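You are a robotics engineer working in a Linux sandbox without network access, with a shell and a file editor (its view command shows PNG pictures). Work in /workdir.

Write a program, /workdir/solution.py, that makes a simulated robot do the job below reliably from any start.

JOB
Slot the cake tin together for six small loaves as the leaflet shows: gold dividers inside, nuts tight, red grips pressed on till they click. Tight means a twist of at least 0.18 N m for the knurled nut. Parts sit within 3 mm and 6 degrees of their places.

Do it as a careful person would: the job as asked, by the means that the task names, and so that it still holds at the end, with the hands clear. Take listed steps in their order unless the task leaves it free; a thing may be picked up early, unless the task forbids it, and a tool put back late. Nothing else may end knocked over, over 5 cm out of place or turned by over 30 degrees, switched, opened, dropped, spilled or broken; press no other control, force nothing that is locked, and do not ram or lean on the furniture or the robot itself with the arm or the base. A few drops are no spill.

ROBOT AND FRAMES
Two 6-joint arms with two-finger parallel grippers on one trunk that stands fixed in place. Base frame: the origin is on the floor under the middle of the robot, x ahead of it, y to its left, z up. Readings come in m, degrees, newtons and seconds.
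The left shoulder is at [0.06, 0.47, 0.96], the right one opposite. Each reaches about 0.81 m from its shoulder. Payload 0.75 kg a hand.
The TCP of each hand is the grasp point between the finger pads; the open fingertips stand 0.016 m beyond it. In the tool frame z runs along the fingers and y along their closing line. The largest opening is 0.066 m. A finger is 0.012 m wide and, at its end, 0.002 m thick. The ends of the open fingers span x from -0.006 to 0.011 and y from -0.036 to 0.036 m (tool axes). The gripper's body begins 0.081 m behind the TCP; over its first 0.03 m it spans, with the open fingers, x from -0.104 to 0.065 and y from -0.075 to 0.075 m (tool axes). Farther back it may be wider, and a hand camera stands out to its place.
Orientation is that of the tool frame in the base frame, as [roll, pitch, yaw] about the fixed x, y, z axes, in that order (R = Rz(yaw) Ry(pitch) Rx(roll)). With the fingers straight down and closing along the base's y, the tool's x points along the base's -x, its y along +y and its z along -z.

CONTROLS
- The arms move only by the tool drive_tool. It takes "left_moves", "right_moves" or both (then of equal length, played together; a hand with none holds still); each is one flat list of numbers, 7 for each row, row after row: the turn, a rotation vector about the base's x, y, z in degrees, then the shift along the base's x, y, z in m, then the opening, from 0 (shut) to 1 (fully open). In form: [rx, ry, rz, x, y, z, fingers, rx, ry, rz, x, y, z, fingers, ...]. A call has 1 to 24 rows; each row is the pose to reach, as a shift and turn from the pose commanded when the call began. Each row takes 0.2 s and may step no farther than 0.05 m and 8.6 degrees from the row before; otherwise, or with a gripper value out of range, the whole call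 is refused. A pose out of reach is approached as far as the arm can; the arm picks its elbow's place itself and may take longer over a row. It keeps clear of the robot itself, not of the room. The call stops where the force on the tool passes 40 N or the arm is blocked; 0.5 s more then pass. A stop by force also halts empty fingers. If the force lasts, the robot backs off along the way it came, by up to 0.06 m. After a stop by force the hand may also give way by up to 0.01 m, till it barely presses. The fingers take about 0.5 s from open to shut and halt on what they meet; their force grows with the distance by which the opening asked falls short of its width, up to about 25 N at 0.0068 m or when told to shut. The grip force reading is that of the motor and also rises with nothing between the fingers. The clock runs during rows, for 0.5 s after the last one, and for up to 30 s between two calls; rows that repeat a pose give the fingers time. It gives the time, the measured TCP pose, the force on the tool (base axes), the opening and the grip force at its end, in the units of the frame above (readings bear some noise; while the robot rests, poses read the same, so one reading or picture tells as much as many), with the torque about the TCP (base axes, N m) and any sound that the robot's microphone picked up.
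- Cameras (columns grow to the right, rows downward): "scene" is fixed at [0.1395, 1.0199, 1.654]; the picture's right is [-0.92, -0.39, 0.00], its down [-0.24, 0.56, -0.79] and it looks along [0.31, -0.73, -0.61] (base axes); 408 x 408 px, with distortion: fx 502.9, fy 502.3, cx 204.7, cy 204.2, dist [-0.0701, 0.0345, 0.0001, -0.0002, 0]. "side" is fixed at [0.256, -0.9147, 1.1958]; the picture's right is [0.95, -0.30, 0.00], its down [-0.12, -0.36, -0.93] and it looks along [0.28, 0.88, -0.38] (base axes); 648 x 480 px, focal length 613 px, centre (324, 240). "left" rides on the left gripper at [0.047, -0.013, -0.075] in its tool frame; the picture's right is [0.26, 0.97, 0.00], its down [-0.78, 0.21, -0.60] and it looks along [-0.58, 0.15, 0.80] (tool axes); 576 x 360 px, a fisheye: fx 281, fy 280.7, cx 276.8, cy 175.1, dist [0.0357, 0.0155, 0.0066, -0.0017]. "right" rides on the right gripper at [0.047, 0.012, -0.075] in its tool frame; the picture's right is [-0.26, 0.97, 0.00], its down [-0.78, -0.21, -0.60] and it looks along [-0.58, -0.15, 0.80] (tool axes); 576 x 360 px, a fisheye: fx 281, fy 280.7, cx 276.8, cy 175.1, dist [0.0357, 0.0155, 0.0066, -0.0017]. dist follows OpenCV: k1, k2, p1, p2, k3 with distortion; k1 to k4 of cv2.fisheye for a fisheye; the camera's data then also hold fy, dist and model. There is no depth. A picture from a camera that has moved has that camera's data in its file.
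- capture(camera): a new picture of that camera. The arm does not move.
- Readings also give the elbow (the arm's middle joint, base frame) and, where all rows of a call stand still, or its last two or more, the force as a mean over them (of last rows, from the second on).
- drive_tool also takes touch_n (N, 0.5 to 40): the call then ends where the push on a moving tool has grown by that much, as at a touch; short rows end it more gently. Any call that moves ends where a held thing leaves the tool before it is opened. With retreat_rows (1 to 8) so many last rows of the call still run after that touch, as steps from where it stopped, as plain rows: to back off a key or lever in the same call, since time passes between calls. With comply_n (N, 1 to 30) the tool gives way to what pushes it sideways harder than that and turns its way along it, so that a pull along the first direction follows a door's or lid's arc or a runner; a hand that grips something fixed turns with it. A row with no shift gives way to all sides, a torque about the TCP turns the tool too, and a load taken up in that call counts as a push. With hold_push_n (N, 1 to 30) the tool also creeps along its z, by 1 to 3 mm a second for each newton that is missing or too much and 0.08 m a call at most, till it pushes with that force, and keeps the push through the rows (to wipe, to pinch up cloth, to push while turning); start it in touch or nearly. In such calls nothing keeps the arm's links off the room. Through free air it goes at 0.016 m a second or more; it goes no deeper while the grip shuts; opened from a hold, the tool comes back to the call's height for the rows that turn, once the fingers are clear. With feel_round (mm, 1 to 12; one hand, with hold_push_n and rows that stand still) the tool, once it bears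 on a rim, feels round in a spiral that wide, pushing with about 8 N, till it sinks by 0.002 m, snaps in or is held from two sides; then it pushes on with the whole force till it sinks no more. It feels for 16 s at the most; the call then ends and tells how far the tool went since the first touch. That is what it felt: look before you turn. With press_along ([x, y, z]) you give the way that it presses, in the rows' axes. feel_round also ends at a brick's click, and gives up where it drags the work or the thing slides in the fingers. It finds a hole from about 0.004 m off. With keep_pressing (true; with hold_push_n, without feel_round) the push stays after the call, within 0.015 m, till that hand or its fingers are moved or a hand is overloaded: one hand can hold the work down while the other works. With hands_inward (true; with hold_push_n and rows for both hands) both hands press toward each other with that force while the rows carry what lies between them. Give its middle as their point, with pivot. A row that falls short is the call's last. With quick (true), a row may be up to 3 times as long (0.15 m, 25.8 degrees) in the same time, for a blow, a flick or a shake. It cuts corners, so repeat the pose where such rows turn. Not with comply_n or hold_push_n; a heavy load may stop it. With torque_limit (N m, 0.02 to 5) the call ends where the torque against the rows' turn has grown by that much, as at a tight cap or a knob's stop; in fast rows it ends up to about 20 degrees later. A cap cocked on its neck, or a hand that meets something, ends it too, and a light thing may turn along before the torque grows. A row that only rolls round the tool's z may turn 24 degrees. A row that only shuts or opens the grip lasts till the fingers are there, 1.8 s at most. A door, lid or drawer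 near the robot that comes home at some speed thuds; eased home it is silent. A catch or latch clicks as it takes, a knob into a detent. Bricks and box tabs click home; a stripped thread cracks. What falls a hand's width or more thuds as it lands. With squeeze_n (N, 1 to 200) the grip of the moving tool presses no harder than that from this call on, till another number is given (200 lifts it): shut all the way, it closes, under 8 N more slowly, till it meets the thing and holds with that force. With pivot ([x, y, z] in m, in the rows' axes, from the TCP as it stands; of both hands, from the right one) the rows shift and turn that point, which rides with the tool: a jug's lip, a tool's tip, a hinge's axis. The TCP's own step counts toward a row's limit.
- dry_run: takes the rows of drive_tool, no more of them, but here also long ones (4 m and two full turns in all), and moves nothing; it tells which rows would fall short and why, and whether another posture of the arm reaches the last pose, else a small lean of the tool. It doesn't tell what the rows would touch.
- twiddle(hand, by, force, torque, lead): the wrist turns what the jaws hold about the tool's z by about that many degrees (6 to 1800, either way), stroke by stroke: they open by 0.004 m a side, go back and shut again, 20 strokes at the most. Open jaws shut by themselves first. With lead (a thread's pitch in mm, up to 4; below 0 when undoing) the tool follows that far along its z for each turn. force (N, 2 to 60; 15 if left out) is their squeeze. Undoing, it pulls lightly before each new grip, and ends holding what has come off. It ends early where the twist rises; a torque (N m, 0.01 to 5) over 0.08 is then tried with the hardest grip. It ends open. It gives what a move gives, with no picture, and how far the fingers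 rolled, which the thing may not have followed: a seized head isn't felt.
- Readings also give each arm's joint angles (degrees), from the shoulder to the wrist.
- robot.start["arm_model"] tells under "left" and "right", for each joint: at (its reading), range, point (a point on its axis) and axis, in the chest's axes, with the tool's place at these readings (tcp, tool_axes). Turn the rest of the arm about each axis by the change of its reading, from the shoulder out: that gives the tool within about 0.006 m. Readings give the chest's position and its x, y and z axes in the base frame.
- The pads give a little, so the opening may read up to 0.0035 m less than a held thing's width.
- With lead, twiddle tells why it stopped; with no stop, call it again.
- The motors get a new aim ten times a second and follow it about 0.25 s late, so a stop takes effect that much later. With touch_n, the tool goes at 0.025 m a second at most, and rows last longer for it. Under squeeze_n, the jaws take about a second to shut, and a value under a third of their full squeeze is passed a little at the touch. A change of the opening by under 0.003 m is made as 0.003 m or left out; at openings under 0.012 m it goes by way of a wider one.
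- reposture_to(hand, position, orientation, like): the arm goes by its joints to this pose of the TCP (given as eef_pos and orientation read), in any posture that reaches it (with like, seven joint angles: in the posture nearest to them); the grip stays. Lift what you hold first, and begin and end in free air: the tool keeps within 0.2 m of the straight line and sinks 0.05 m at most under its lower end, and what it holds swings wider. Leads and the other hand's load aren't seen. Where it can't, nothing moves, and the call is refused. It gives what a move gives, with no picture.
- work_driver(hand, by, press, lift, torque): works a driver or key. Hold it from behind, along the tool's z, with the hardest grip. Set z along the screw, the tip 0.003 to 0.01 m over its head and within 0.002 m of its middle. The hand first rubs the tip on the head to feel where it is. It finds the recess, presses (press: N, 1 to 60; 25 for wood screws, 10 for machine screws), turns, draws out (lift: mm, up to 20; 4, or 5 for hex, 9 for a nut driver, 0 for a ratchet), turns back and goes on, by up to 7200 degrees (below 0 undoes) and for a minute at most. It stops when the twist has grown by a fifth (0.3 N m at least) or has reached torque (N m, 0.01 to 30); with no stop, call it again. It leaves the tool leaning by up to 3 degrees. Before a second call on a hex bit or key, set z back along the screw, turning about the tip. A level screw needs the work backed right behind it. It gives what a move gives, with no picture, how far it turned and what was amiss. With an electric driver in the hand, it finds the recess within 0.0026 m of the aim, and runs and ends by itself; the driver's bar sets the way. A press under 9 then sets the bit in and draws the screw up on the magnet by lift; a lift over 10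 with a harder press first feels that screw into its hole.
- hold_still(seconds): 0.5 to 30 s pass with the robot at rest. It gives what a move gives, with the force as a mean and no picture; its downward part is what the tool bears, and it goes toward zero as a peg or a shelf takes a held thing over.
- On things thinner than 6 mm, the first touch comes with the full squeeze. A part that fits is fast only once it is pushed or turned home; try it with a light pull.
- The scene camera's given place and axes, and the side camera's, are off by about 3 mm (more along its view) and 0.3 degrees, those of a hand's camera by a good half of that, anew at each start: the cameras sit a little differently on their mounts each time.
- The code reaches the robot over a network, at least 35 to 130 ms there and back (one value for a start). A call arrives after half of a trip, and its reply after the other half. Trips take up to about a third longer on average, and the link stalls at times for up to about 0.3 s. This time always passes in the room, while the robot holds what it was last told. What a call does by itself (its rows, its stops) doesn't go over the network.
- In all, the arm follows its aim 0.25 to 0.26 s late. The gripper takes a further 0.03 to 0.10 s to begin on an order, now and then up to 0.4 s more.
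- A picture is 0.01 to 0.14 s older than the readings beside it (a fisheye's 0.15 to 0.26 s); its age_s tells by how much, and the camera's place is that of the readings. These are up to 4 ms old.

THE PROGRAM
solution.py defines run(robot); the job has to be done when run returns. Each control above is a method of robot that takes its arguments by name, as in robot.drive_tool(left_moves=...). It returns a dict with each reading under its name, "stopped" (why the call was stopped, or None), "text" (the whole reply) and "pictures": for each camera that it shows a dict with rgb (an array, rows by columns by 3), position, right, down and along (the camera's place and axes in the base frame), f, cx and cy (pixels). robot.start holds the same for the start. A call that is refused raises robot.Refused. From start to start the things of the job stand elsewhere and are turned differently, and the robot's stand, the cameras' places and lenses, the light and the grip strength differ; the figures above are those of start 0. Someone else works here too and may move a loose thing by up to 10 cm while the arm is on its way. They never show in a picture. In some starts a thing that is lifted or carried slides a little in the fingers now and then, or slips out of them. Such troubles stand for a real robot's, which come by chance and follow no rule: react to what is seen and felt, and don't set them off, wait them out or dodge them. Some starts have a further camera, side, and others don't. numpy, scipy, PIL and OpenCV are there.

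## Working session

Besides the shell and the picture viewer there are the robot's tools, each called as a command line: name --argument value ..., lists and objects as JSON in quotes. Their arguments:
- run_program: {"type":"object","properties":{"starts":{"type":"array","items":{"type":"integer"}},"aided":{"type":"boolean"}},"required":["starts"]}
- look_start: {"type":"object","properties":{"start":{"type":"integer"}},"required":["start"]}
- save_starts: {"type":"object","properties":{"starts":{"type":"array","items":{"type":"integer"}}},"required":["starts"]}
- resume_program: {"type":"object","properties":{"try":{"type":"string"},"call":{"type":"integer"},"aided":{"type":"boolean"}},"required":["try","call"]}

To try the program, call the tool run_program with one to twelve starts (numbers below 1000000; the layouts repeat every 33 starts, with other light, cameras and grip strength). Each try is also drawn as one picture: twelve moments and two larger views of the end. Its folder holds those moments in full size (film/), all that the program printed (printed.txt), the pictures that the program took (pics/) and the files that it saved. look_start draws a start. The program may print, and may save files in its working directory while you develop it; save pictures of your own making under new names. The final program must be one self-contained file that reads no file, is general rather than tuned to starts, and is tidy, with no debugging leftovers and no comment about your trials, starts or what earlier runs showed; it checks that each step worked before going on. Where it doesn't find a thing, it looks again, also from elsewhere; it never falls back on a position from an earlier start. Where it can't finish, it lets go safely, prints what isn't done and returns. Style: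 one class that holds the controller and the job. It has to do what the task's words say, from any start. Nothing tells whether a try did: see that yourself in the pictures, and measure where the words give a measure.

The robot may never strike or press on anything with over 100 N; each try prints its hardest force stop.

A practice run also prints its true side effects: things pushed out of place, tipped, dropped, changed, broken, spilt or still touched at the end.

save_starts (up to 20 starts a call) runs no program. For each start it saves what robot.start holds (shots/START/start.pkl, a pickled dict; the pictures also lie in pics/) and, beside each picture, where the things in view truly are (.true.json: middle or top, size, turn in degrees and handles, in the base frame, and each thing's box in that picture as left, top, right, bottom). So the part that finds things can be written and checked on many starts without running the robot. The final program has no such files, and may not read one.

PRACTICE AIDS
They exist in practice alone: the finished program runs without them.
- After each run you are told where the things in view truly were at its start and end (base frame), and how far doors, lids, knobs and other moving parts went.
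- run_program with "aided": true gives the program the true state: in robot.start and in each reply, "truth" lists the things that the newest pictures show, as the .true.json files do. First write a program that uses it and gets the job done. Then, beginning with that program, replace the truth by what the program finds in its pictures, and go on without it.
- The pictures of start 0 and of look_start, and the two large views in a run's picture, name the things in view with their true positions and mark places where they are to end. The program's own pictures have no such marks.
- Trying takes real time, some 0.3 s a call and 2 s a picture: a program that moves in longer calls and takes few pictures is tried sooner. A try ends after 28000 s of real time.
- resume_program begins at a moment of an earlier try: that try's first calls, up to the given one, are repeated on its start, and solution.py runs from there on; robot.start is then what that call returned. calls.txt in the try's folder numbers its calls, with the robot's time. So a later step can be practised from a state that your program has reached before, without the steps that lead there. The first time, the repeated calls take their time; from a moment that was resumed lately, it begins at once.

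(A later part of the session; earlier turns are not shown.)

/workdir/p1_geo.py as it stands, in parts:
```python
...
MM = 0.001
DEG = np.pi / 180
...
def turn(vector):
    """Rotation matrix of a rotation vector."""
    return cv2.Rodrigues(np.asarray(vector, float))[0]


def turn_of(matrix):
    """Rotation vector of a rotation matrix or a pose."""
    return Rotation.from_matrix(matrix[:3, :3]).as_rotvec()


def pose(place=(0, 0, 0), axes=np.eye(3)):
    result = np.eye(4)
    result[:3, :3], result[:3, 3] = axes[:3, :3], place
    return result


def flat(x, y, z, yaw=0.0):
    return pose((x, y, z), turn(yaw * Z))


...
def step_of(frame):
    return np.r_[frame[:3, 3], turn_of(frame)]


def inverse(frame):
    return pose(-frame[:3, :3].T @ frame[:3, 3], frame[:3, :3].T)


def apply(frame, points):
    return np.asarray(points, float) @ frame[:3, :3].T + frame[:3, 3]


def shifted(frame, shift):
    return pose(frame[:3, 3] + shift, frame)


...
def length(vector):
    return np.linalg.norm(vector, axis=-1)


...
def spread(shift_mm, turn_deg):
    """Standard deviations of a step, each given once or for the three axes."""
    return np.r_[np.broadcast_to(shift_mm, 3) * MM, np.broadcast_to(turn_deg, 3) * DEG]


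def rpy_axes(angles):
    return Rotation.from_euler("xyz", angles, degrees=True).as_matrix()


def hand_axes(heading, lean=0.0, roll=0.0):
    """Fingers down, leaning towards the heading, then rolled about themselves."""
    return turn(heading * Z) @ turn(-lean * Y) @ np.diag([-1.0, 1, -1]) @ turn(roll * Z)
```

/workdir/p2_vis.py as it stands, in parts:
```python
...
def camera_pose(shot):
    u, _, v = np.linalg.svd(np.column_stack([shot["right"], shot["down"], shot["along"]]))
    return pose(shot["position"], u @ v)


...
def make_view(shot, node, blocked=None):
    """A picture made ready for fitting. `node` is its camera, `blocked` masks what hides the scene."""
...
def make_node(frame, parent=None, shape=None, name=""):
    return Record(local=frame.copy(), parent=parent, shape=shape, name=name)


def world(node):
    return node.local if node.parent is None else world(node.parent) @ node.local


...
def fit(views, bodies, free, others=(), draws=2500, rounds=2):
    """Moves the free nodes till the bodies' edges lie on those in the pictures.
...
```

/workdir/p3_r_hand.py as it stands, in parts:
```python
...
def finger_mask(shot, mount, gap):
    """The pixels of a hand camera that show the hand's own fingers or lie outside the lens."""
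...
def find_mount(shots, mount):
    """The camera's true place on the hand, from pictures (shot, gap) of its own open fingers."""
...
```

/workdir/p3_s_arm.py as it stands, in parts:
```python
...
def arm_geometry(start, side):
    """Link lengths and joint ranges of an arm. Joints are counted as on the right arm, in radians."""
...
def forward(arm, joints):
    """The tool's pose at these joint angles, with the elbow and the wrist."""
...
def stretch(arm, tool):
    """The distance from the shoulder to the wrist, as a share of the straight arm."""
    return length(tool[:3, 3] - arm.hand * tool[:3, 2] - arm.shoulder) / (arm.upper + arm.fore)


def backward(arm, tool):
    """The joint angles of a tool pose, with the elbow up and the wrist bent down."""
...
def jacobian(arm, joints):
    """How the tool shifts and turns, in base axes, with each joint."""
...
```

View /workdir/v/a.png

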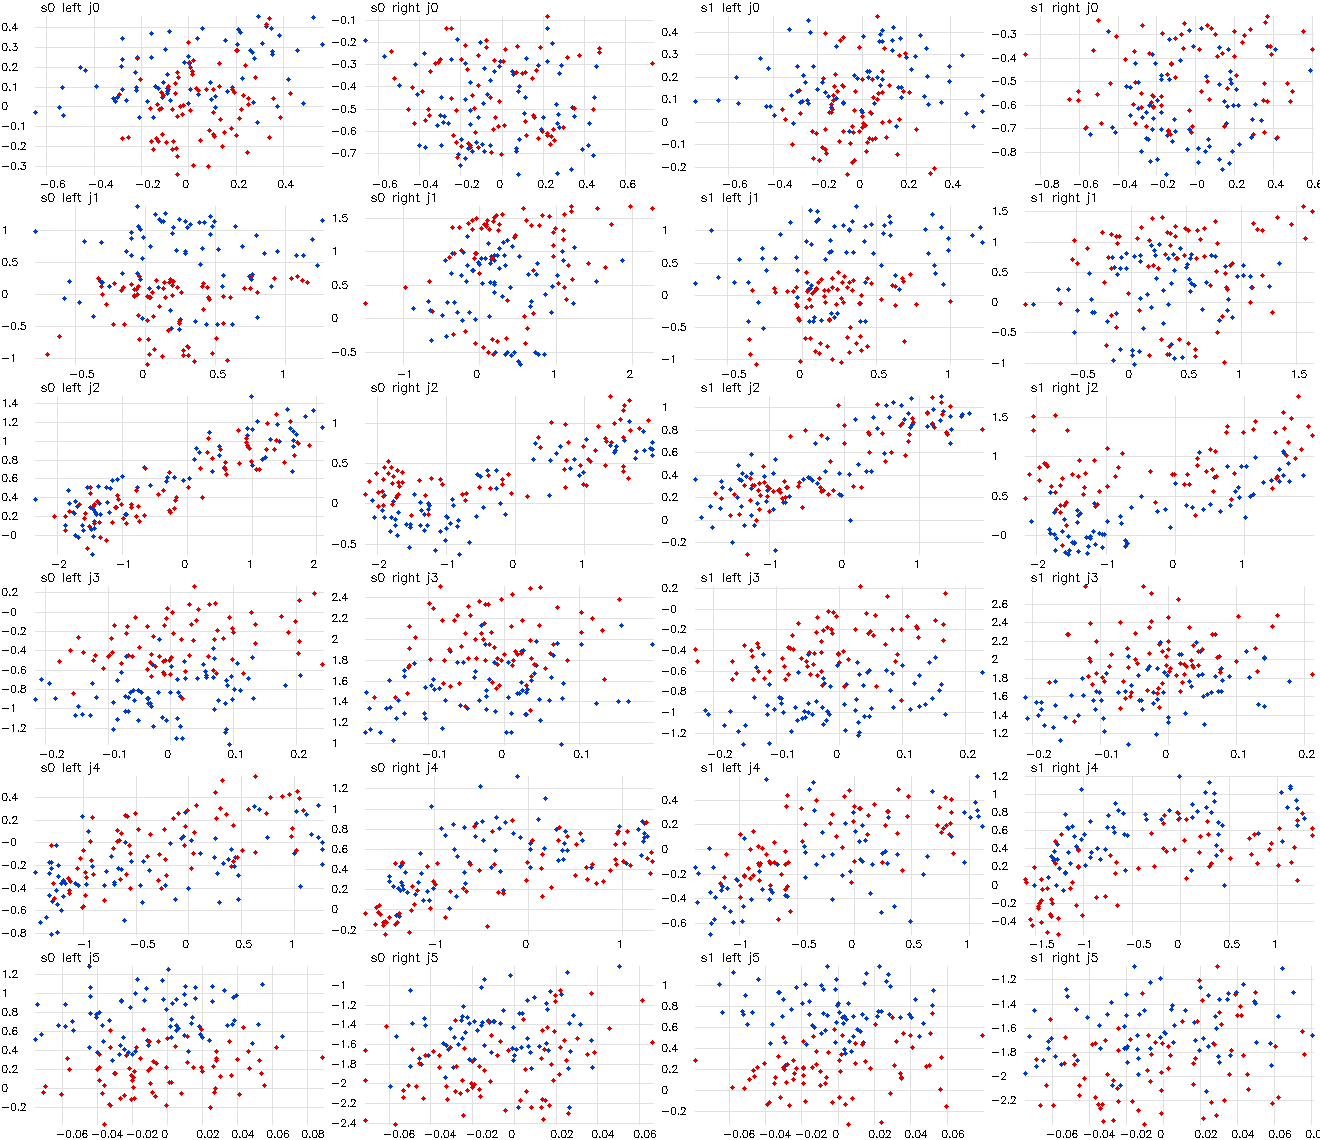

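```bash
cd /workdir && cat >> p3_s_arm.py <<'EOF'


def gravity_torques(arm, joints):
    """A rough figure for what the arm's own weight asks of each joint."""
    tool, elbow, wrist = forward(arm, joints)
    columns = jacobian(arm, joints)
    torques = np.zeros(6)
    for mass, centre, carried_by in ((0.8, (arm.shoulder + 2 * elbow) / 3, 2), (0.75, (elbow + wrist) / 2, 3),
                                     (0.8, apply(tool, (-0.015, 0, -0.12)), 6)):
        weight = -9.81 * mass * Z
        torques[:carried_by] += (np.r_[weight, np.cross(centre - tool[:3, 3], weight)] @ columns)[:carried_by]
    return torques


def lag_model(arm, joints):
    """How far each joint sags, and half the play within which its friction holds it."""
    torques = gravity_torques(arm, joints)
    return (DEG * np.array([0, 0.12, 0.2, 0.5, 0.3, 0]) * torques,
            DEG * (np.array([0.14, 0.05, 0.35, 0.15, 0.23, 0.1]) + np.array([0, 0.105, 0, 0, 0, 0]) * np.abs(torques)))


def between(a, b, share):
    """The pose part of the way from one pose to another."""
    return pose(a[:3, 3] + share * (b[:3, 3] - a[:3, 3]), turn(share * turn_of(b @ inverse(a))) @ a[:3, :3])


def apart(a, b):
    """Distance and angle between two poses."""
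    return length(a[:3, 3] - b[:3, 3]), length(turn_of(inverse(a) @ b))
EOF
cat > xc.py <<'EOF'

import pickle,time
np.set_printoptions(precision=4,suppress=True,linewidth=200)
SIDES=('left','right')
class Ctl:
    def __init__(self,robot):
        self.robot=robot; self.arms={}; self.log=[]
        st=robot.start
        try: model=pickle.load(open('/workdir/shots/0/start.pkl','rb')) if 'arm_model' not in st else st
        except Exception: model=st
        for side in SIDES:
            arm=arm_geometry(model,side); arm.side=side; arm.slack=np.zeros(6); arm.opening=1.0
            arm.fault=np.eye(4); self.arms[side]=arm
        self.note(st)
        for arm in self.arms.values(): arm.aim=arm.joints-lag_model(arm,arm.joints)[0]
        self.left,self.right=self.arms['left'],self.arms['right']
        self.truth=st.get('truth')
        for arm in self.arms.values():
            shot=st['pictures'].get(arm.side)
            if shot is None: shot=robot.capture(camera=arm.side)['pictures'][arm.side]
            arm.mount=inverse(arm.read)@camera_pose(shot)
            if arm.gap>0.06: arm.mount,q=find_mount([(shot,arm.gap)],arm.mount)
    def note(self,reply):
        self.reply=reply
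        if reply.get('truth'): self.truth=reply['truth']
        for side,arm in self.arms.items():
            if side+'_eef_pos' in reply:
                arm.read=pose(reply[side+'_eef_pos'],rpy_axes(reply[side+'_orientation']))
                arm.joints=backward(arm,arm.read); arm.gap=reply[side+'_finger_gap']
                arm.force=np.array(reply[side+'_ft_force']); arm.torque=np.array(reply[side+'_wrist_torque'])
    def tool(self,arm): return arm.read@arm.fault
    def aims(self,arm,path):
        out=[]; last=arm.joints; slack=arm.slack.copy()
        for joints in path:
            sag,play=lag_model(arm,joints)
            slack=np.clip(slack+(joints-last)/(0.15*DEG),-1,1); last=joints
            out.append(joints-sag+slack*play)
        return out
    def drive(self,paths,contact=False,**options):
        """paths: {side: list of joint vectors}"""
        arms=[self.arms[s] for s in paths]
        aims=[[arm.aim]+self.aims(arm,paths[arm.side]) for arm in arms]
        rows=[[] for a in arms]
        for k in range(1,len(aims[0])):
            n=1
            for arm,a in zip(arms,aims):
                d,t=apart(forward(arm,a[k-1])[0],forward(arm,a[k])[0]); n=max(n,int(np.ceil(max(d/0.047,t/(8.2*DEG)))))
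            for r,a in zip(rows,aims): r+=[a[k-1]+(a[k]-a[k-1])*(i+1)/n for i in range(n)]
        for first in range(0,len(rows[0]),24):
            moves={}
            for arm,r in zip(arms,rows):
                start=forward(arm,arm.aim)[0]; flat_=[]
                for aim in r[first:first+24]:
                    p=forward(arm,aim)[0]
                    flat_+=[*turn_of(p@inverse(start))/DEG,*(p[:3,3]-start[:3,3]),arm.opening]
                    arm.slack=np.clip(arm.slack+(aim-arm.aim)/lag_model(arm,aim)[1],-1,1); arm.aim=aim
                moves[arm.side+'_moves']=[float(v) for v in flat_]
            reply=self.robot.drive_tool(**moves,**options); self.note(reply)
            for arm in arms:
                sag,play=lag_model(arm,arm.joints)
                miss=arm.joints-sag+arm.slack*play-arm.aim
                self.log.append(('move',arm.side,arm.aim.copy(),arm.slack.copy(),arm.joints.copy(),miss,contact,reply['clock']))
                if reply['stopped']: arm.aim=arm.aim+miss
                elif not contact: arm.aim=arm.aim+miss*np.where(np.abs(miss)>0.5*DEG,0.85,0.6)
            if reply['stopped']: print('stopped:',reply['stopped']); break
        return reply
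    def plan(self,arm,goal,straight=True,step=0.035,start=None):
        goal=goal@inverse(arm.fault); start=arm.read if start is None else start@inverse(arm.fault)
        if stretch(arm,goal)>0.995: print('OUT OF REACH',arm.side,goal[:3,3],stretch(arm,goal))
        d,t=apart(start,goal); n=max(1,int(np.ceil(max(d/step,t/(7*DEG)*0.035/step))))
        if straight: return [backward(arm,between(start,goal,(i+1)/n)) for i in range(n)]
        q0,q1=backward(arm,start),backward(arm,goal)
        return [q0+(q1-q0)*(i+1)/n for i in range(n)]
    def go(self,arm,goal,straight=True,step=0.035,tol=None,tries=4,**options):
        reply=self.drive({arm.side:self.plan(arm,goal,straight,step)},**options)
        errs=[]
        for _ in range(tries if tol else 0):
            d,t=apart(self.tool(arm),goal); errs.append('%.1f/%.1f'%(d/MM,t/DEG))
            if d<tol and t<tol*6: break
            reply=self.drive({arm.side:self.plan(arm,goal)})
        if errs: print('  go',arm.side,errs)
        return reply
    def both(self,goals,**options):
        paths={s:self.plan(self.arms[s],g,False) for s,g in goals.items()}
        n=max(map(len,paths.values()))
        return self.drive({s:[self.arms[s].joints+(p[-1]-self.arms[s].joints)*(i+1)/n for i in range(n)] for s,p in paths.items()},**options)
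    def fingers(self,arm,opening,rows=2,**options):
        arm.opening=opening
        r=self.robot.drive_tool(**{arm.side+'_moves':[0.,0,0,0,0,0,opening]*rows},**options); self.note(r); return r
    def pic(self,c):
        r=self.robot.capture(camera=c)
        if r.get('truth'): self.truth=r['truth']
        shot=r['pictures'][c]
        self.log.append(('pic',c,shot,{s:dict(read=a.read,gap=a.gap,slack=a.slack,mount=a.mount,fault=a.fault) for s,a in self.arms.items()},self.truth))
        return shot
    def things(self,name): return [t for t in self.truth if t['name']==name]
    def tell(self,*names):
        for t in self.truth:
            if any(n in t['name'] for n in names): print('   T',t['name'],t['centre'],t.get('yaw'),t.get('tilt'))
    def look(self,arm,bodies,others=(),s=spread(4,2)):
        shot=self.pic(arm.side)
        hand=make_node(self.tool(arm)); view=make_view(shot,make_node(arm.mount,hand),finger_mask(shot,arm.mount,arm.gap))
        res=fit([view],bodies,[(hand,s)],others,draws=5000)
        arm.fault=inverse(arm.read)@hand.local
        print('  look',arm.side,'total %.2f'%res.total,'fault',(step_of(arm.fault)/spread(1,1)).round(1),'sd',(np.sqrt(np.diag(res.covariance))/spread(1,1)).round(2))
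    def say(self,label,arm):
        r=self.reply
        print(label,'t',r['clock'],'tcp',self.tool(arm)[:3,3].round(4),'F',arm.force,'M',arm.torque,'gap',arm.gap,'grip',r[arm.side+'_grip_force'],{k:v for k,v in r.items() if not k.startswith(('left','right','chest','clock','text','pictures','truth')) and v})
    def save(self): pickle.dump(dict(log=self.log,start=self.robot.start),open('log.pkl','wb'))
def scene_from_truth(T):
    g=lambda n:[t for t in T if t['name']==n]
    p=g('tin floor plate')[0]; plate=make_node(flat(*p['centre'][:2],TABLE,p['yaw']*DEG),shape=PLATE,name='plate')
    m=g('middle divider')[0]; F=flat(*m['centre'][:2],TABLE,m['yaw']*DEG)@flat(0,-0.075,0)
    small=make_node(F,shape=SMALL_STAND,name='small')
    cw=g('cross divider')+g('end wall'); c=np.mean([t['centre'] for t in cw],0)
    large=make_node(flat(c[0],c[1],TABLE,cw[0]['yaw']*DEG),shape=LARGE_STAND,name='large')
    walls=[make_node(flat(0,y,BOARD_THICK),small,LONG_WALL) for y in SMALL_ROWS]+[make_node(flat(0,y,BOARD_THICK),large,CROSS_WALL) for y in LARGE_ROWS]
    return plate,small,large,walls
def run(robot):
    c=Ctl(robot)
    try: job(c)
    finally: c.save()
EOF
cat > x1.py <<'EOF'
def job(c):
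    L,R=c.left,c.right
    plate,small,large,walls=scene_from_truth(c.truth); bodies=[plate,small,large]+walls
    P=world(plate); ctr=P[:3,3]
    studs=sorted([apply(P,(i*.099,j*.099,0)) for i in(-1,1) for j in(-1,1)],key=lambda p:p[0])[:2]
    sl,sr=sorted(studs,key=lambda p:-p[1])
    G={}
    for arm,s in ((L,sl),(R,sr)):
        d=s-arm.shoulder; G[arm.side]=pose(s+0.06*Z,hand_axes(np.arctan2(d[1],d[0]),25*DEG))
    c.both({s:shifted(g,0.09*Z) for s,g in G.items()})
    for arm in (L,R):
        c.look(arm,bodies)
        c.go(arm,shifted(G[arm.side],0.05*Z),tol=1.5*MM); c.look(arm,bodies)
        c.go(arm,G[arm.side],tol=1.5*MM); c.look(arm,bodies)
    for arm in (L,R): c.fingers(arm,0,rows=4); c.say('pinch',arm)
    c.pic('side'); c.tell('plate','stand')
    new=np.array([0.47,-0.075,TABLE])
    paths={s:[] for s in G}
    for i in range(1,17):
        t=i/16; M=pose(ctr+(new-ctr)*t,turn(46*DEG*t*Z))@pose(-ctr)
        for s,g in G.items():
            arm=c.arms[s]; p=apply(M,g[:3,3]); d=p-arm.shoulder
            paths[s].append(backward(arm,pose(p,hand_axes(np.arctan2(d[1],d[0]),25*DEG))@inverse(arm.fault)))
    for k in (0,8):
        c.drive({s:p[k:k+8] for s,p in paths.items()},contact=True)
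        c.say('drag',L); c.say('drag',R); c.pic('side'); c.pic('scene'); c.tell('plate','stand')
    for arm in (L,R): c.fingers(arm,1.0)
    c.both({s:shifted(c.tool(a),0.1*Z) for s,a in c.arms.items()})
    c.pic('side'); c.pic('scene'); c.pic('left'); c.pic('right'); c.tell('plate','stand','nut')
EOF
cat p1_geo.py p2_vis.py p3_*.py xc.py x1.py > solution.py
```

```text
(no output)
```

run_program --starts '[0]' --aided true

```text
start 0: the program ran to its end; ended at 26 s after 30 calls; force stops 0; side effects: none; picture: runs/006_start0/film.png
truly, at the start (base frame, m): tin floor plate middle [0.54, -0.076, 0.782], turned -91.0 degrees; side wall middle [0.565, 0.23, 0.783], turned -90.0 degrees; side wall middle [0.675, 0.23, 0.783], turned -90.0 degrees; middle divider middle [0.62, 0.23, 0.783], turned -90.0 degrees; end wall middle [0.532, -0.271, 0.783], turned -1.0 degrees; end wall middle [0.529, -0.391, 0.783], turned -1.0 degrees; cross divider middle [0.531, -0.331, 0.783], turned -1.0 degrees; cross divider middle [0.528, -0.451, 0.783], turned -1.0 degrees; knurled nut middle [0.488, 0.23, 0.755], turned 71.0 degrees; knurled nut middle [0.477, 0.395, 0.747], turned 113.0 degrees; knurled nut middle [0.425, 0.197, 0.755], turned -90.0 degrees; knurled nut middle [0.438, 0.09, 0.754], turned -119.0 degrees; tin grip middle [0.372, 0.348, 0.752], turned -99.0 degrees; tin grip middle [0.493, 0.175, 0.759], turned -90.0 degrees; small wall stand middle [0.545, 0.23, 0.754], turned -90.0 degrees
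truly, at the end (base frame, m): tin floor plate middle [0.481, -0.08, 0.782], turned -50.0 degrees; side wall middle [0.565, 0.23, 0.783], turned -90.0 degrees; side wall middle [0.675, 0.23, 0.783], turned -90.0 degrees; middle divider middle [0.62, 0.23, 0.783], turned -90.0 degrees; end wall middle [0.536, -0.291, 0.783], turned 2.0 degrees; end wall middle [0.54, -0.411, 0.783], turned 2.0 degrees; cross divider middle [0.538, -0.351, 0.783], turned 2.0 degrees; cross divider middle [0.543, -0.471, 0.783], turned 2.0 degrees; knurled nut middle [0.488, 0.23, 0.755], turned 71.0 degrees; knurled nut middle [0.477, 0.395, 0.747], turned 113.0 degrees; knurled nut middle [0.425, 0.197, 0.755], turned -90.0 degrees; knurled nut middle [0.438, 0.09, 0.754], turned -119.0 degrees; tin grip middle [0.372, 0.348, 0.752], turned -99.0 degrees; tin grip middle [0.493, 0.175, 0.759], turned -90.0 degrees; large wall stand middle [0.539, -0.382, 0.754], turned -88.0 degrees; cake tin leaflet middle [0.839, -0.124, 0.873], turned -95.0 degrees
  look left total 0.76 fault [ 0.7 -0.4 -0.4 -0.6  0.9 -0.1] sd [0.27 0.19 0.25 0.07 0.08 0.05]
  go left ['1.1/0.2']
  look left total 0.72 fault [-0.5 -1.6  0.6 -0.5  0.3  0.8] sd [0.25 0.12 0.28 0.08 0.08 0.05]
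  go left ['0.3/0.3']
  look left total 0.73 fault [ 0.2 -2.1  0.4 -0.3  0.   0.8] sd [0.15 0.07 0.3  0.08 0.07 0.06]
  look right total 0.75 fault [ 0.7 -3.4 -1.1 -1.2 -0.6  1. ] sd [0.37 0.2  0.21 0.06 0.1  0.05]
  go right ['2.4/0.1', '3.5/0.2', '2.6/0.4', '0.5/0.2']
  look right total 0.81 fault [ 0.8 -4.2 -0.9 -1.2 -0.5  1.2] sd [0.21 0.12 0.14 0.06 0.07 0.04]
  go right ['1.0/0.2']
  look right total 0.69 fault [ 0.8 -5.3 -1.8 -0.9 -0.5  1.4] sd [0.15 0.07 0.31 0.09 0.08 0.05]
pinch t 14.2 tcp [0.441  0.0267 0.7956] F [-0.5  1.   5.6] M [0.24 0.18 0.06] gap 0.0057 grip 25.4 {}
pinch t 16.0 tcp [ 0.4388 -0.1748  0.8001] F [-1.5 -0.7  2.5] M [ 0.08  0.04 -0.02] gap 0.0055 grip 24.6 {}
   T tin floor plate [0.54, -0.076, 0.782] -91.0 0
   T large wall stand [0.53, -0.361, 0.754] -91.0 0
   T small wall stand [0.545, 0.23, 0.754] -90.0 0
drag t 18.4 tcp [ 0.3887 -0.0093  0.7964] F [-2.1  8.   0.8] M [-0.11 -0.12  0.02] gap 0.0057 grip 25.0 {}
drag t 18.4 tcp [ 0.4456 -0.2019  0.7985] F [-2.3  0.6 -1.9] M [ 0.11 -0.04  0.04] gap 0.0057 grip 25.3 {}
   T tin floor plate [0.513, -0.079, 0.782] -74.0 0
   T large wall stand [0.531, -0.364, 0.754] -91.0 0
   T small wall stand [0.545, 0.23, 0.754] -90.0 0
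drag t 20.7 tcp [ 0.3434 -0.0645  0.7931] F [-1.9  7.9 -1.1] M [-0.11 -0.1   0.05] gap 0.0059 grip 25.1 {}
drag t 20.7 tcp [ 0.4691 -0.2196  0.797 ] F [-4.7 -4.7  2.2] M [-0.01 -0.13  0.05] gap 0.0059 grip 25.2 {}
   T tin floor plate [0.482, -0.081, 0.782] -51.0 0
   T large wall stand [0.539, -0.382, 0.754] -88.0 0
   T small wall stand [0.545, 0.23, 0.754] -90.0 0
   T tin floor plate [0.481, -0.08, 0.782] -50.0 0
   T knurled nut [0.488, 0.23, 0.755] 71.0 0
   T knurled nut [0.477, 0.395, 0.747] 113.0 0
   T knurled nut [0.425, 0.197, 0.755] -90.0 0
   T knurled nut [0.438, 0.09, 0.754] -119.0 40
   T large wall stand [0.539, -0.382, 0.754] -88.0 0
```

```bash
cd /workdir
tail -8 runs/006_start0/calls.txt
cat > x2.py <<'EOF'
def job(c):
    L,R=c.left,c.right
    c.pic('side'); c.pic('scene')
    T=pickle.load(open('/workdir/runs/006_start0/log.pkl','rb'))['start']['truth']
    plate,small,large,walls=scene_from_truth(T); plate.local=flat(0.481,-0.08,TABLE,-50.3*DEG); large.local=flat(0.539,-0.382,TABLE,2*DEG); bodies=[plate,small,large]+walls
    c.go(R,pose((0.3,-0.35,1.0),hand_axes(0.4)),False)
    nut=np.array([0.425,0.197,0.7555]); h=-35*DEG
    g=pose(nut+0.0125*Z,hand_axes(h))
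    c.go(L,shifted(g,0.08*Z),False); c.look(L,bodies); c.fingers(L,0.7,1)
    c.go(L,shifted(g,0.03*Z),tol=1.2*MM); c.look(L,bodies); c.go(L,g,tol=1.2*MM)
    c.fingers(L,0,3); c.say('nut',L); c.pic('left'); c.tell('nut')
    c.go(L,shifted(g,0.12*Z)); c.pic('left'); c.pic('side'); c.say('up',L); c.tell('nut')
    P=world(plate); s=max([apply(P,(i*.099,j*.099,STUD_TOP)) for i in(-1,1) for j in(-1,1)],key=lambda p:p[1]); print('stud',s)
    g=pose(s+0.02*Z,hand_axes(-45*DEG))
    c.go(L,shifted(g,0.03*Z)); c.look(L,bodies); c.go(L,shifted(g,0.006*Z),tol=1*MM); c.look(L,bodies)
    n=min(c.things('knurled nut'),key=lambda t:length(t['centre']-s)); off=apply(inverse(c.tool(L)),n['centre']); print('in hand',off)
    g=pose(s+0.0075*Z-g[:3,:3]@off,g)
    c.go(L,shifted(g,0.004*Z),tol=0.8*MM,tries=6); c.pic('side'); c.pic('left'); c.tell('nut')
    r=c.drive({'left':c.plan(L,shifted(g,-0.012*Z),step=0.004)},contact=True,touch_n=3); c.say('down',L); print(r['text'][:300]); c.pic('side'); c.tell('nut','plate')
    for i in range(4):
        r=c.robot.twiddle(hand='left',by=720,force=15,torque=0.25,lead=1.0); c.note(r); c.say('twiddle',L); c.pic('side'); c.tell('plate'); print(min(c.things('knurled nut'),key=lambda t:length(t['centre']-s)))
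        if i==0: print(r['text'])
EOF
cat p1_geo.py p2_vis.py p3_*.py xc.py x2.py > solution.py
```

```text
23 20.9 s capture
24 22.3 s drive_tool
25 24.1 s drive_tool
26 25.5 s drive_tool
27 25.6 s capture
28 25.6 s capture
29 25.7 s capture
30 25.8 s capture
```

resume_program --try "runs/006_start0" --call 26 --aided true

```text
start 0: the program ran to its end; ended at 251 s after 44 calls; force stops 0; side effects: none; picture: runs/007_start0/film.png
truly, at the start (base frame, m): tin floor plate middle [0.54, -0.076, 0.782], turned -91.0 degrees; side wall middle [0.565, 0.23, 0.783], turned -90.0 degrees; side wall middle [0.675, 0.23, 0.783], turned -90.0 degrees; middle divider middle [0.62, 0.23, 0.783], turned -90.0 degrees; end wall middle [0.532, -0.271, 0.783], turned -1.0 degrees; end wall middle [0.529, -0.391, 0.783], turned -1.0 degrees; cross divider middle [0.531, -0.331, 0.783], turned -1.0 degrees; cross divider middle [0.528, -0.451, 0.783], turned -1.0 degrees; knurled nut middle [0.488, 0.23, 0.755], turned 71.0 degrees; knurled nut middle [0.477, 0.395, 0.747], turned 113.0 degrees; knurled nut middle [0.425, 0.197, 0.755], turned -90.0 degrees; knurled nut middle [0.438, 0.09, 0.754], turned -119.0 degrees; tin grip middle [0.372, 0.348, 0.752], turned -99.0 degrees; tin grip middle [0.493, 0.175, 0.759], turned -90.0 degrees; small wall stand middle [0.545, 0.23, 0.754], turned -90.0 degrees
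truly, at the end (base frame, m): tin floor plate middle [0.474, -0.076, 0.782], turned -48.0 degrees; side wall middle [0.565, 0.23, 0.783], turned -90.0 degrees; side wall middle [0.675, 0.23, 0.783], turned -90.0 degrees; middle divider middle [0.62, 0.23, 0.783], turned -90.0 degrees; end wall middle [0.536, -0.291, 0.783], turned 2.0 degrees; end wall middle [0.54, -0.411, 0.783], turned 2.0 degrees; cross divider middle [0.538, -0.351, 0.783], turned 2.0 degrees; cross divider middle [0.543, -0.471, 0.783], turned 2.0 degrees; knurled nut middle [0.488, 0.23, 0.755], turned 71.0 degrees; knurled nut middle [0.477, 0.395, 0.747], turned 113.0 degrees; knurled nut middle [0.481, 0.063, 0.826], turned -46.0 degrees; knurled nut middle [0.438, 0.09, 0.754], turned -119.0 degrees; tin grip middle [0.372, 0.348, 0.752], turned -99.0 degrees; tin grip middle [0.493, 0.175, 0.759], turned -90.0 degrees; small wall stand middle [0.545, 0.23, 0.754], turned -90.0 degrees; large wall stand middle [0.539, -0.382, 0.754], turned -88.0 degrees
T knurled nut [0.493, 0.059, 0.83] -113.0 1
   T knurled nut [0.438, 0.09, 0.754] -119.0 40
twiddle t 91.9 tcp [0.482  0.065  0.8058] F [ 2.8 -3.  -0.1] M [-0.12 -0.05  0.02] gap 0.0169 grip 13.2 {'stopped': 'the arm has no room for the strokes', 'fingers rolled': 213.0, 'strokes': 6}
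   T tin floor plate [0.477, -0.078, 0.782] -49.0 0
{'name': 'knurled nut', 'centre': [0.486, 0.061, 0.827], 'size': [0.027, 0.027, 0.015], 'yaw': 49.0, 'tilt': 0, 'foot_top_z': [0.819, 0.834]}
clock: 91.9
left_eef_pos: [0.4834, 0.0639, 0.8019]
left_orientation: [-180.0, 0.7, -39.1]
left_ft_force: [2.8, -3.0, -0.1]
left_wrist_torque: [-0.12, -0.05, 0.02]
left_finger_gap: 0.0169
left_grip_force: 13.2
left_joint angles: [43.8, 61.9, 0.0, 37.1, 0.1, 81.7, -175.3]
left_elbow: [0.2711, 0.267, 1.049]
right_eef_pos: [0.3014, -0.3491, 1.0084]
right_orientation: [179.8, 1.0, -157.1]
right_ft_force: [-0.1, -0.5, 1.1]
right_wrist_torque: [0.0, -0.02, 0.02]
right_finger_gap: 0.0659
right_grip_force: 0.0
right_joint angles: [26.5, -16.5, 0.0, 117.3, 0.1, 78.2, 3.5]
right_elbow: [0.035, -0.483, 1.265]
chest position: [0.0001, 0.0001, 0.9598]
chest axes: [[1.0, 0.0, -0.0001], [0.0, 1.0, 0.0], [0.0001, 0.0, 1.0]]
fingers rolled: 213.0
strokes: 6
stopped: the arm has no room for the strokes
twiddle t 145.2 tcp [0.4815 0.0634 0.8121] F [ 4.1 -4.2  2.6] M [0.12 0.06 0.02] gap 0.0194 grip 14.2 {'stopped': 'the arm has no room for the strokes', 'fingers rolled': 173.0, 'strokes': 5}
   T tin floor plate [0.475, -0.076, 0.782] -48.0 0
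{'name': 'knurled nut', 'centre': [0.483, 0.063, 0.826], 'size': [0.027, 0.027, 0.015], 'yaw': -117.0, 'tilt': 0, 'foot_top_z': [0.819, 0.834]}
twiddle t 180.9 tcp [0.482  0.0637 0.816 ] F [ 8.  -7.9  3.8] M [0.15 0.1  0.02] gap 0.0203 grip 13.8 {'stopped': 'the arm has no room for the strokes', 'fingers rolled': 153.0, 'strokes': 5}
   T tin floor plate [0.475, -0.076, 0.782] -48.0 0
{'name': 'knurled nut', 'centre': [0.483, 0.063, 0.826], 'size': [0.027, 0.027, 0.015], 'yaw': 94.0, 'tilt': 0, 'foot_top_z': [0.819, 0.834]}
twiddle t 250.6 tcp [0.4759 0.0689 0.786 ] F [-2.1  2.9  0. ] M [-0.13 -0.1   0.01] gap 0.0659 grip 0.0 {'stopped': 'the force on the tool changed by as much as was asked; the commanded pose is now the measured one', 'fingers rolled': 153.0, 'strokes': 4}
   T tin floor plate [0.474, -0.076, 0.782] -48.0 0
{'name': 'knurled nut', 'centre': [0.481, 0.063, 0.826], 'size': [0.027, 0.027, 0.015], 'yaw': -46.0, 'tilt': 0, 'foot_top_z': [0.818, 0.833]}
```

```bash
cd /workdir && head -c 3800 runs/007_start0/printed.txt; ls runs/007_start0/pics | head -40
```

```text
  look left total 0.73 fault [-4.5 -6.   1.1 -0.9 -0.3  1.1] sd [0.24 0.36 0.24 0.1  0.09 0.07]
  go left ['2.3/0.3', '2.0/0.5', '0.7/0.4']
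  look left total 0.79 fault [ 1.9  0.   0.  -0.3  0.1  0.7] sd [0.23 0.39 0.35 0.14 0.15 0.13]
  go left ['2.0/0.3', '0.8/0.2']
nut t 37.6 tcp [0.4258 0.1963 0.7676] F [-3.4  2.2  1.1] M [0.04 0.15 0.03] gap 0.0255 grip 25.0 {}
   T knurled nut [0.488, 0.23, 0.755] 71.0 0
   T knurled nut [0.477, 0.395, 0.747] 113.0 0
   T knurled nut [0.425, 0.197, 0.756] -90.0 0
   T knurled nut [0.438, 0.09, 0.754] -119.0 40
up t 39.1 tcp [0.4247 0.1959 0.8881] F [ 0.9 -0.2 -3.3] M [-0.02 -0.14 -0.04] gap 0.0255 grip 25.0 {}
   T knurled nut [0.488, 0.23, 0.755] 71.0 0
   T knurled nut [0.477, 0.395, 0.747] 113.0 0
   T knurled nut [0.424, 0.196, 0.876] -90.0 0
   T knurled nut [0.438, 0.09, 0.754] -119.0 40
stud [0.4939 0.0594 0.824 ]
OUT OF REACH left [0.4953 0.0581 0.874 ] 1.0060905874998294
  look left total 0.72 fault [ 0.5  0.7  2.2 -0.7  0.3 -0.4] sd [0.27 0.2  0.14 0.05 0.13 0.05]
OUT OF REACH left [0.4938 0.0586 0.8522] 0.9967450258103719
OUT OF REACH left [0.4938 0.0586 0.8522] 0.9967450258103719
OUT OF REACH left [0.4938 0.0586 0.8522] 0.9967450258103719
  go left ['1.6/0.7', '2.6/0.3', '1.0/0.2']
  look left total 0.71 fault [-1.8  0.  -3.9 -0.8 -0.1 -0.2] sd [0.23 0.17 0.13 0.05 0.13 0.05]
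in hand [0.005 0.    0.017]
OUT OF REACH left [0.4961 0.0571 0.8486] 1.0023570232567363
OUT OF REACH left [0.4961 0.0571 0.8486] 1.0023570232567363
OUT OF REACH left [0.4961 0.0571 0.8486] 1.0023570232567363
OUT OF REACH left [0.4961 0.0571 0.8486] 1.0023570232567363
OUT OF REACH left [0.4961 0.0571 0.8486] 1.0023570232567363
OUT OF REACH left [0.4961 0.0571 0.8486] 1.0023570232567363
OUT OF REACH left [0.4961 0.0571 0.8486] 1.0023570232567363
  go left ['3.0/0.3', '2.7/0.2', '2.0/0.1', '1.6/0.1', '1.6/0.1', '1.6/0.1']
   T knurled nut [0.488, 0.23, 0.755] 71.0 0
   T knurled nut [0.477, 0.395, 0.747] 113.0 0
   T knurled nut [0.492, 0.06, 0.836] -106.0 0
   T knurled nut [0.438, 0.09, 0.754] -119.0 40
OUT OF REACH left [0.4961 0.0571 0.8326] 0.9988517402396586
stopped: stopped in row 4 (left hand): the force on the tool changed by as much as was asked; the commanded pose now lies on the row's line, as far along as the tool got
down t 51.3 tcp [0.4972 0.0554 0.8467] F [ 1.1 -1.6 -1.2] M [-0.07 -0.1  -0.01] gap 0.0241 grip 24.9 {'stopped': "stopped in row 4 (left hand): the force on the tool changed by as much as was asked; the commanded pose now lies on the row's line, as far along as the tool got", 'stopped in row 4 (left hand)': "the force on the tool changed by as much as was asked; the commanded pose now lies on the row's line, as far along as the tool got"}
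clock: 51.3
left_eef_pos: [0.4959, 0.0566, 0.8428]
left_orientation: [-179.3, 0.2, 134.8]
left_ft_force: [1.1, -1.6, -1.2]
left_wrist_torque: [-0.07, -0.1, -0.01]
left_finger_gap: 0.0241
left_grip_force: 24.9
left_joint angles: [43.3, 70.4, 0.0, 12.4, 0.7, 97.1, -1.9]
left_elbow: [0.28, 0.2631, 1.00
   T tin floor plate [0.481, -0.08, 0.782] -50.0 0
   T knurled nut [0.488, 0.23, 0.755] 71.0 0
   T knurled nut [0.477, 0.395, 0.747] 113.0 0
   T knurled nut [0.493, 0.059, 0.83] -113.0 1
   T knurled nut [0.438, 0.09, 0.754] -119.0 40
twiddle t 91.9 tcp [0.482  0.065  0.8058] F [ 2.8 -3.  -0.1] M [-0.12 -0.05  0.02] gap 0.0169 grip 13.2 {'stopped': 'the arm has no room for the strokes', 'fingers rolled': 213.0, 'strokes': 6}
   T tin floor plate [0.477, -0.078, 0.782] -49.0 0
{'name': 'knurled nut', 'centre': [0.486, 0.061, 0.827], 'size': [0.027, 0.027, 0.015], 'yaw': 49.0, 'tilt': 0, 'foot_top_z': [0.819, 0.834]}
clock: 91.9
left_eef_pos: [0.4834, 0.0639, 0.8019]
left_orientation: [-180.0, 0.7, -39.1]
left_ft_force: [2.8, -3.0, -0.1]
left_wrist_torqu032_left.json
032_left.png
033_right.json
033_right.png
034_side.json
034_side.png
035_scene.json
035_scene.png
038_left.json
038_left.png
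044_left.json
044_left.png
049_left.json
049_left.png
051_left.json
051_left.png
052_side.json
052_side.png
054_left.json
054_left.png
059_left.json
059_left.png
068_side.json
068_side.png
069_left.json
069_left.png
071_side.json
071_side.png
074_side.json
074_side.png
077_side.json
077_side.png
080_side.json
080_side.png
083_side.json
083_side.png
```

View /workdir/runs/007_start0/film.png

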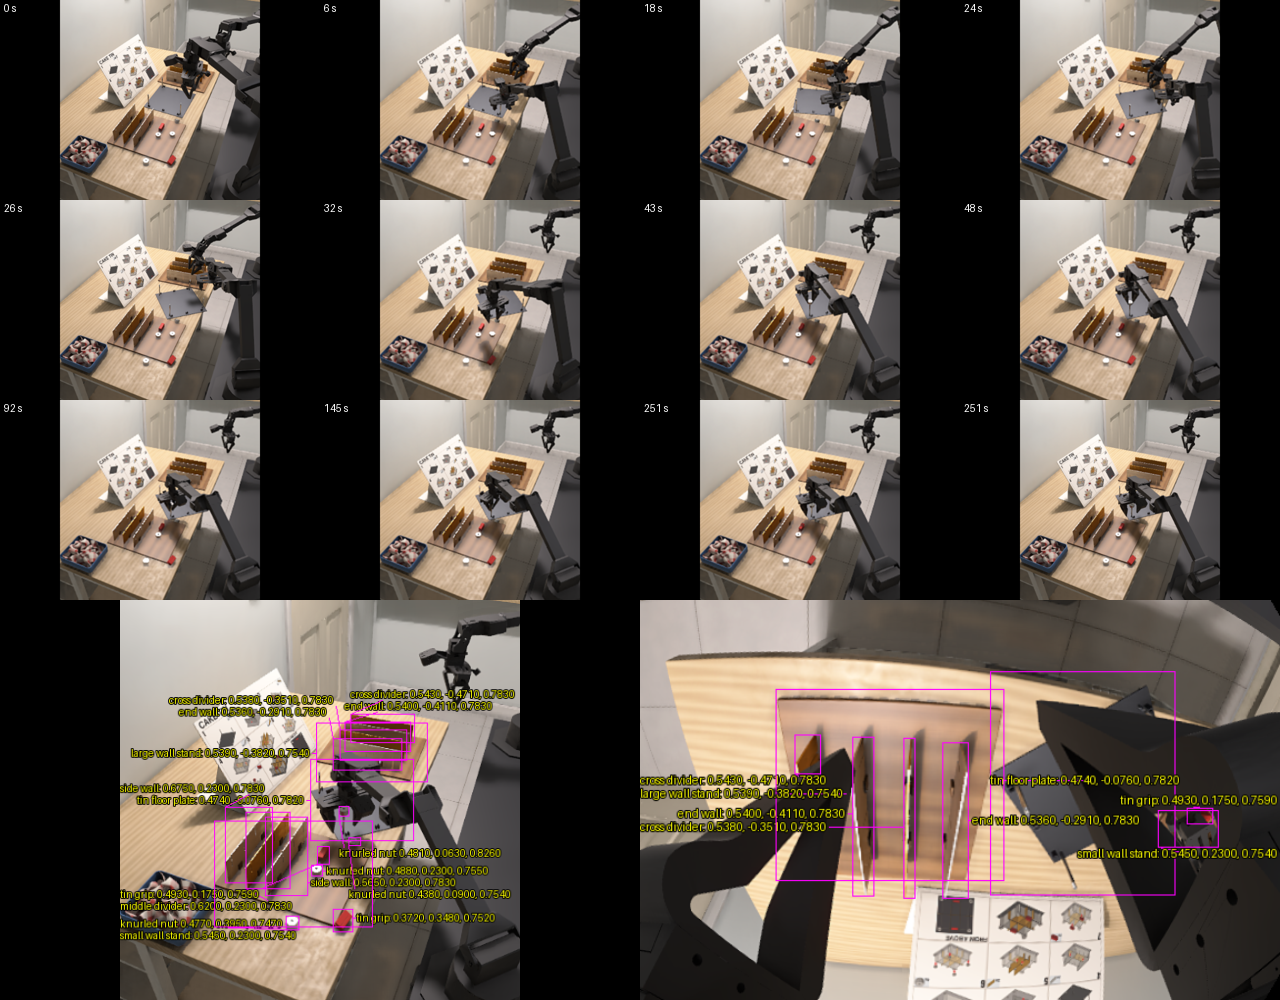

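```bash
cd /workdir
cat > x3.py <<'EOF'
def wall_truth(c,name,near):
    t=min(c.things(name),key=lambda t:length(np.array(t['centre'])-near)); return t
def job(c):
    L,R=c.left,c.right
    T=pickle.load(open('/workdir/runs/006_start0/log.pkl','rb'))['start']['truth']
    plate,small,large,walls=scene_from_truth(T); plate.local=flat(0.481,-0.08,TABLE,-50.3*DEG); large.local=flat(0.539,-0.382,TABLE,2*DEG); bodies=[plate,small,large]+walls
    c.go(R,pose((0.36,-0.3,0.98),hand_axes(0.9,0.4)),False)
    for w,row,skew,name in ((walls[2],0.09,22,'side wall'),(walls[0],-0.09,0,'side wall'),(walls[1],0,0,'middle divider')):
        W=world(w); lean=33*DEG
        inhand=pose((0,0,WALL_HIGH-0.004),hand_axes(0,lean))
        tip=apply(inhand,(PAD_X,0,0.012))
        g=W@pose(tip,turn(skew*DEG*X))@pose(-tip)@inhand
        print(name,'stretch',stretch(L,g),(backward(L,g)/DEG).round(0))
        c.fingers(L,0.35,1)
        c.go(L,shifted(c.tool(L),0.04*Z))
        c.go(L,shifted(g,0.07*Z),False); c.look(L,bodies)
        c.go(L,shifted(g,0.03*Z),tol=1.5*MM); c.look(L,bodies); c.go(L,g,tol=1.5*MM)
        c.fingers(L,0,3,squeeze_n=8 if skew else 200); c.say('pinch',L); c.pic('left'); c.pic('side'); print(wall_truth(c,name,W[:3,3])); c.tell('small')
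        c.go(L,shifted(g,0.04*Z),step=0.01,contact=True); c.say('lift',L); c.pic('side'); print(wall_truth(c,name,W[:3,3])); c.tell('small')
        c.fingers(L,0,2,squeeze_n=200)
        c.go(L,shifted(g,0.11*Z)); c.pic('left'); c.pic('side'); print(wall_truth(c,name,W[:3,3]))
        rest=[b for b in bodies if b is not w]
        goal=world(plate)@flat(0,row,PLATE_THICK)
        c.go(L,shifted(goal@inhand,0.11*Z),False); c.look(L,rest); c.pic('right'); c.pic('side'); c.pic('scene')
        t=wall_truth(c,name,goal[:3,3]); print(t,'expected',apply(c.tool(L)@inverse(inhand),(0,0,0.035)))
        hand=make_node(c.tool(L)); hr=make_node(c.tool(R)); held=make_node(inverse(inhand),hand,LONG_WALL)
        for dz in (0.11,0.03):
            if dz<0.1: c.go(L,shifted(goal@inverse(held.local),dz*Z),tol=1.5*MM)
            hand.local=c.tool(L)
            vs=[make_view(s:=c.pic(a.side),make_node(a.mount,h),finger_mask(s,a.mount,a.gap)) for a,h in ((L,hand),(R,hr))]
            res=fit(vs,rest+[held],[(hand,spread(2,0.7)),(hr,spread(4,2)),(held,spread((4,0.7,4),(1,4,1)) if dz>0.1 else spread((1,0.5,1),0.5)),(plate,spread((1,1,0),(0,0,0.5)))],draws=8000)
            L.fault=inverse(L.read)@hand.local
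            print(' fit',res.share.round(2),'held change',(step_of(inhand@held.local)/spread(1,1)).round(1),'centre',apply(world(held),(0,0,.035)),wall_truth(c,name,goal[:3,3]))
        goal=world(plate)@flat(0,row,PLATE_THICK); g=goal@inverse(held.local)
        c.go(L,shifted(g,0.022*Z),tol=1*MM)
        c.go(L,shifted(g,-0.003*Z),step=0.005,contact=True); c.say('in',L); c.pic('side'); c.pic('right'); print(wall_truth(c,name,goal[:3,3]),'goal',goal[:3,3]); c.tell('plate')
        c.fingers(L,0.25,2); c.go(L,shifted(g,0.05*Z)); c.pic('side'); print(wall_truth(c,name,goal[:3,3])); c.tell('plate')
        w.parent=plate; w.local=flat(0,row,PLATE_THICK)
    c.fingers(L,1.0,2)
EOF
cat p1_geo.py p2_vis.py p3_*.py xc.py x3.py > solution.py
```

```text
(no output)
```

resume_program --try "runs/006_start0" --call 26 --aided true

```text
start 0: the program ran to its end; ended at 132 s after 130 calls; force stops 0; side effects: none; picture: runs/008_start0/film.png
truly, at the start (base frame, m): tin floor plate middle [0.54, -0.076, 0.782], turned -91.0 degrees; side wall middle [0.565, 0.23, 0.783], turned -90.0 degrees; side wall middle [0.675, 0.23, 0.783], turned -90.0 degrees; middle divider middle [0.62, 0.23, 0.783], turned -90.0 degrees; end wall middle [0.532, -0.271, 0.783], turned -1.0 degrees; end wall middle [0.529, -0.391, 0.783], turned -1.0 degrees; cross divider middle [0.531, -0.331, 0.783], turned -1.0 degrees; cross divider middle [0.528, -0.451, 0.783], turned -1.0 degrees; knurled nut middle [0.488, 0.23, 0.755], turned 71.0 degrees; knurled nut middle [0.477, 0.395, 0.747], turned 113.0 degrees; knurled nut middle [0.425, 0.197, 0.755], turned -90.0 degrees; knurled nut middle [0.438, 0.09, 0.754], turned -119.0 degrees; tin grip middle [0.372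, 0.348, 0.752], turned -99.0 degrees; tin grip middle [0.493, 0.175, 0.759], turned -90.0 degrees; small wall stand middle [0.545, 0.23, 0.754], turned -90.0 degrees
truly, at the end (base frame, m): tin floor plate middle [0.421, -0.275, 0.782], turned -37.0 degrees; side wall middle [0.468, -0.002, 0.785], turned -92.0 degrees; side wall middle [0.564, -0.023, 0.797], turned -92.0 degrees; middle divider middle [0.523, -0.011, 0.785], turned -92.0 degrees; end wall middle [0.53, -0.448, 0.783], turned 29.0 degrees; end wall middle [0.587, -0.554, 0.783], turned 29.0 degrees; cross divider middle [0.558, -0.501, 0.783], turned 29.0 degrees; cross divider middle [0.615, -0.607, 0.783], turned 29.0 degrees; knurled nut middle [0.39, 0.0, 0.758], turned 70.0 degrees; knurled nut middle [0.477, 0.395, 0.747], turned 113.0 degrees; knurled nut middle [0.327, -0.032, 0.758], turned -91.0 degrees; knurled nut middle [0.357, -0.137, 0.752], turned 178.0 degrees; tin grip middle [0.352, 0.348, 0.751], turned -89.0 degrees; tin grip middle [0.395, -0.054, 0.763], turned -92.0 degrees; small wall stand middle [0.45, 0.003, 0.756], turned -92.0 degrees; cake tin leaflet middle [0.839, -0.124, 0.873], turned -95.0 degrees
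 10.   -2.4  -6.2] sd [0.86 0.38 0.76 0.12 0.2  0.12]
  go left ['5.2/0.5', '3.4/0.1', '1.3/0.2']
  look left total 0.25 fault [ -1.  -11.1   9.9   8.7   1.9  -8.9] sd [0.76 0.22 0.71 0.09 0.1  0.1 ]
  go left ['3.3/0.3', '1.5/0.4', '1.4/0.4']
pinch t 108.3 tcp [0.6191 0.2294 0.8132] F [ 4.5 -0.9 -0.8] M [-0.01  0.06 -0.05] gap 0.0 grip 19.9 {'stops so far': 1}
{'name': 'middle divider', 'centre': [0.526, -0.01, 0.785], 'size': [0.228, 0.002, 0.07], 'yaw': -92.0, 'tilt': 1, 'foot_top_z': [0.749, 0.822]}
   T small blue tray [0.755, 0.475, 0.76] -90.0 0
lift t 110.1 tcp [0.6199 0.2307 0.8538] F [ 0.7 -0.2 -2.9] M [-0.05 -0.11  0.1 ] gap 0.0 grip 19.2 {'stops so far': 1}
{'name': 'middle divider', 'centre': [0.526, -0.01, 0.785], 'size': [0.228, 0.002, 0.07], 'yaw': -92.0, 'tilt': 1, 'foot_top_z': [0.749, 0.822]}
   T small blue tray [0.755, 0.475, 0.76] -90.0 0
{'name': 'middle divider', 'centre': [0.526, -0.01, 0.785], 'size': [0.228, 0.002, 0.07], 'yaw': -92.0, 'tilt': 1, 'foot_top_z': [0.749, 0.822]}
  look left total 0.10 fault [  1.8 -13.2  11.8   7.9   1.1  -8.5] sd [1.15 0.98 0.83 0.26 0.32 0.16]
{'name': 'middle divider', 'centre': [0.526, -0.01, 0.785], 'size': [0.228, 0.002, 0.07], 'yaw': -92.0, 'tilt': 1, 'foot_top_z': [0.749, 0.822]} expected [ 0.4743 -0.0841  0.8815]
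 fit [0.04 0.23 0.11 0.12 0.11 0.16 0.17 0.06 0.08 0.14] held change [ 2.4 -0.4  2.5  0.8  2.9  0.3] centre [ 0.4767 -0.0879  0.8864] {'name': 'middle divider', 'centre': [0.526, -0.01, 0.785], 'size': [0.228, 0.002, 0.07], 'yaw': -92.0, 'tilt': 1, 'foot_top_z': [0.749, 0.822]}
  go left ['4.2/0.8', '5.7/0.5', '1.3/0.2']
 fit [0.07 0.16 0.11 0.11 0.1  0.22 0.09 0.08 0.07 0.11] held change [ 2.6 -0.6  2.   1.   2.9  0.4] centre [ 0.4807 -0.0782  0.8075] {'name': 'middle divider', 'centre': [0.526, -0.01, 0.785], 'size': [0.228, 0.002, 0.07], 'yaw': -92.0, 'tilt': 1, 'foot_top_z': [0.749, 0.822]}
  go left ['2.5/0.3', '1.2/0.2', '3.0/0.6', '1.1/0.2']
in t 126.8 tcp [ 0.4834 -0.0746  0.8133] F [-2.6  3.4  9.3] M [0.16 0.27 0.04] gap 0.0 grip 19.4 {'stops so far': 1}
{'name': 'middle divider', 'centre': [0.526, -0.01, 0.785], 'size': [0.228, 0.002, 0.07], 'yaw': -92.0, 'tilt': 1, 'foot_top_z': [0.749, 0.822]} goal [ 0.4814 -0.0797  0.742 ]
   T tin floor plate [0.421, -0.275, 0.782] -37.0 0
{'name': 'middle divider', 'centre': [0.523, -0.011, 0.785], 'size': [0.228, 0.002, 0.07], 'yaw': -92.0, 'tilt': 3, 'foot_top_z': [0.749, 0.822]}
   T tin floor plate [0.421, -0.275, 0.782] -37.0 0
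```

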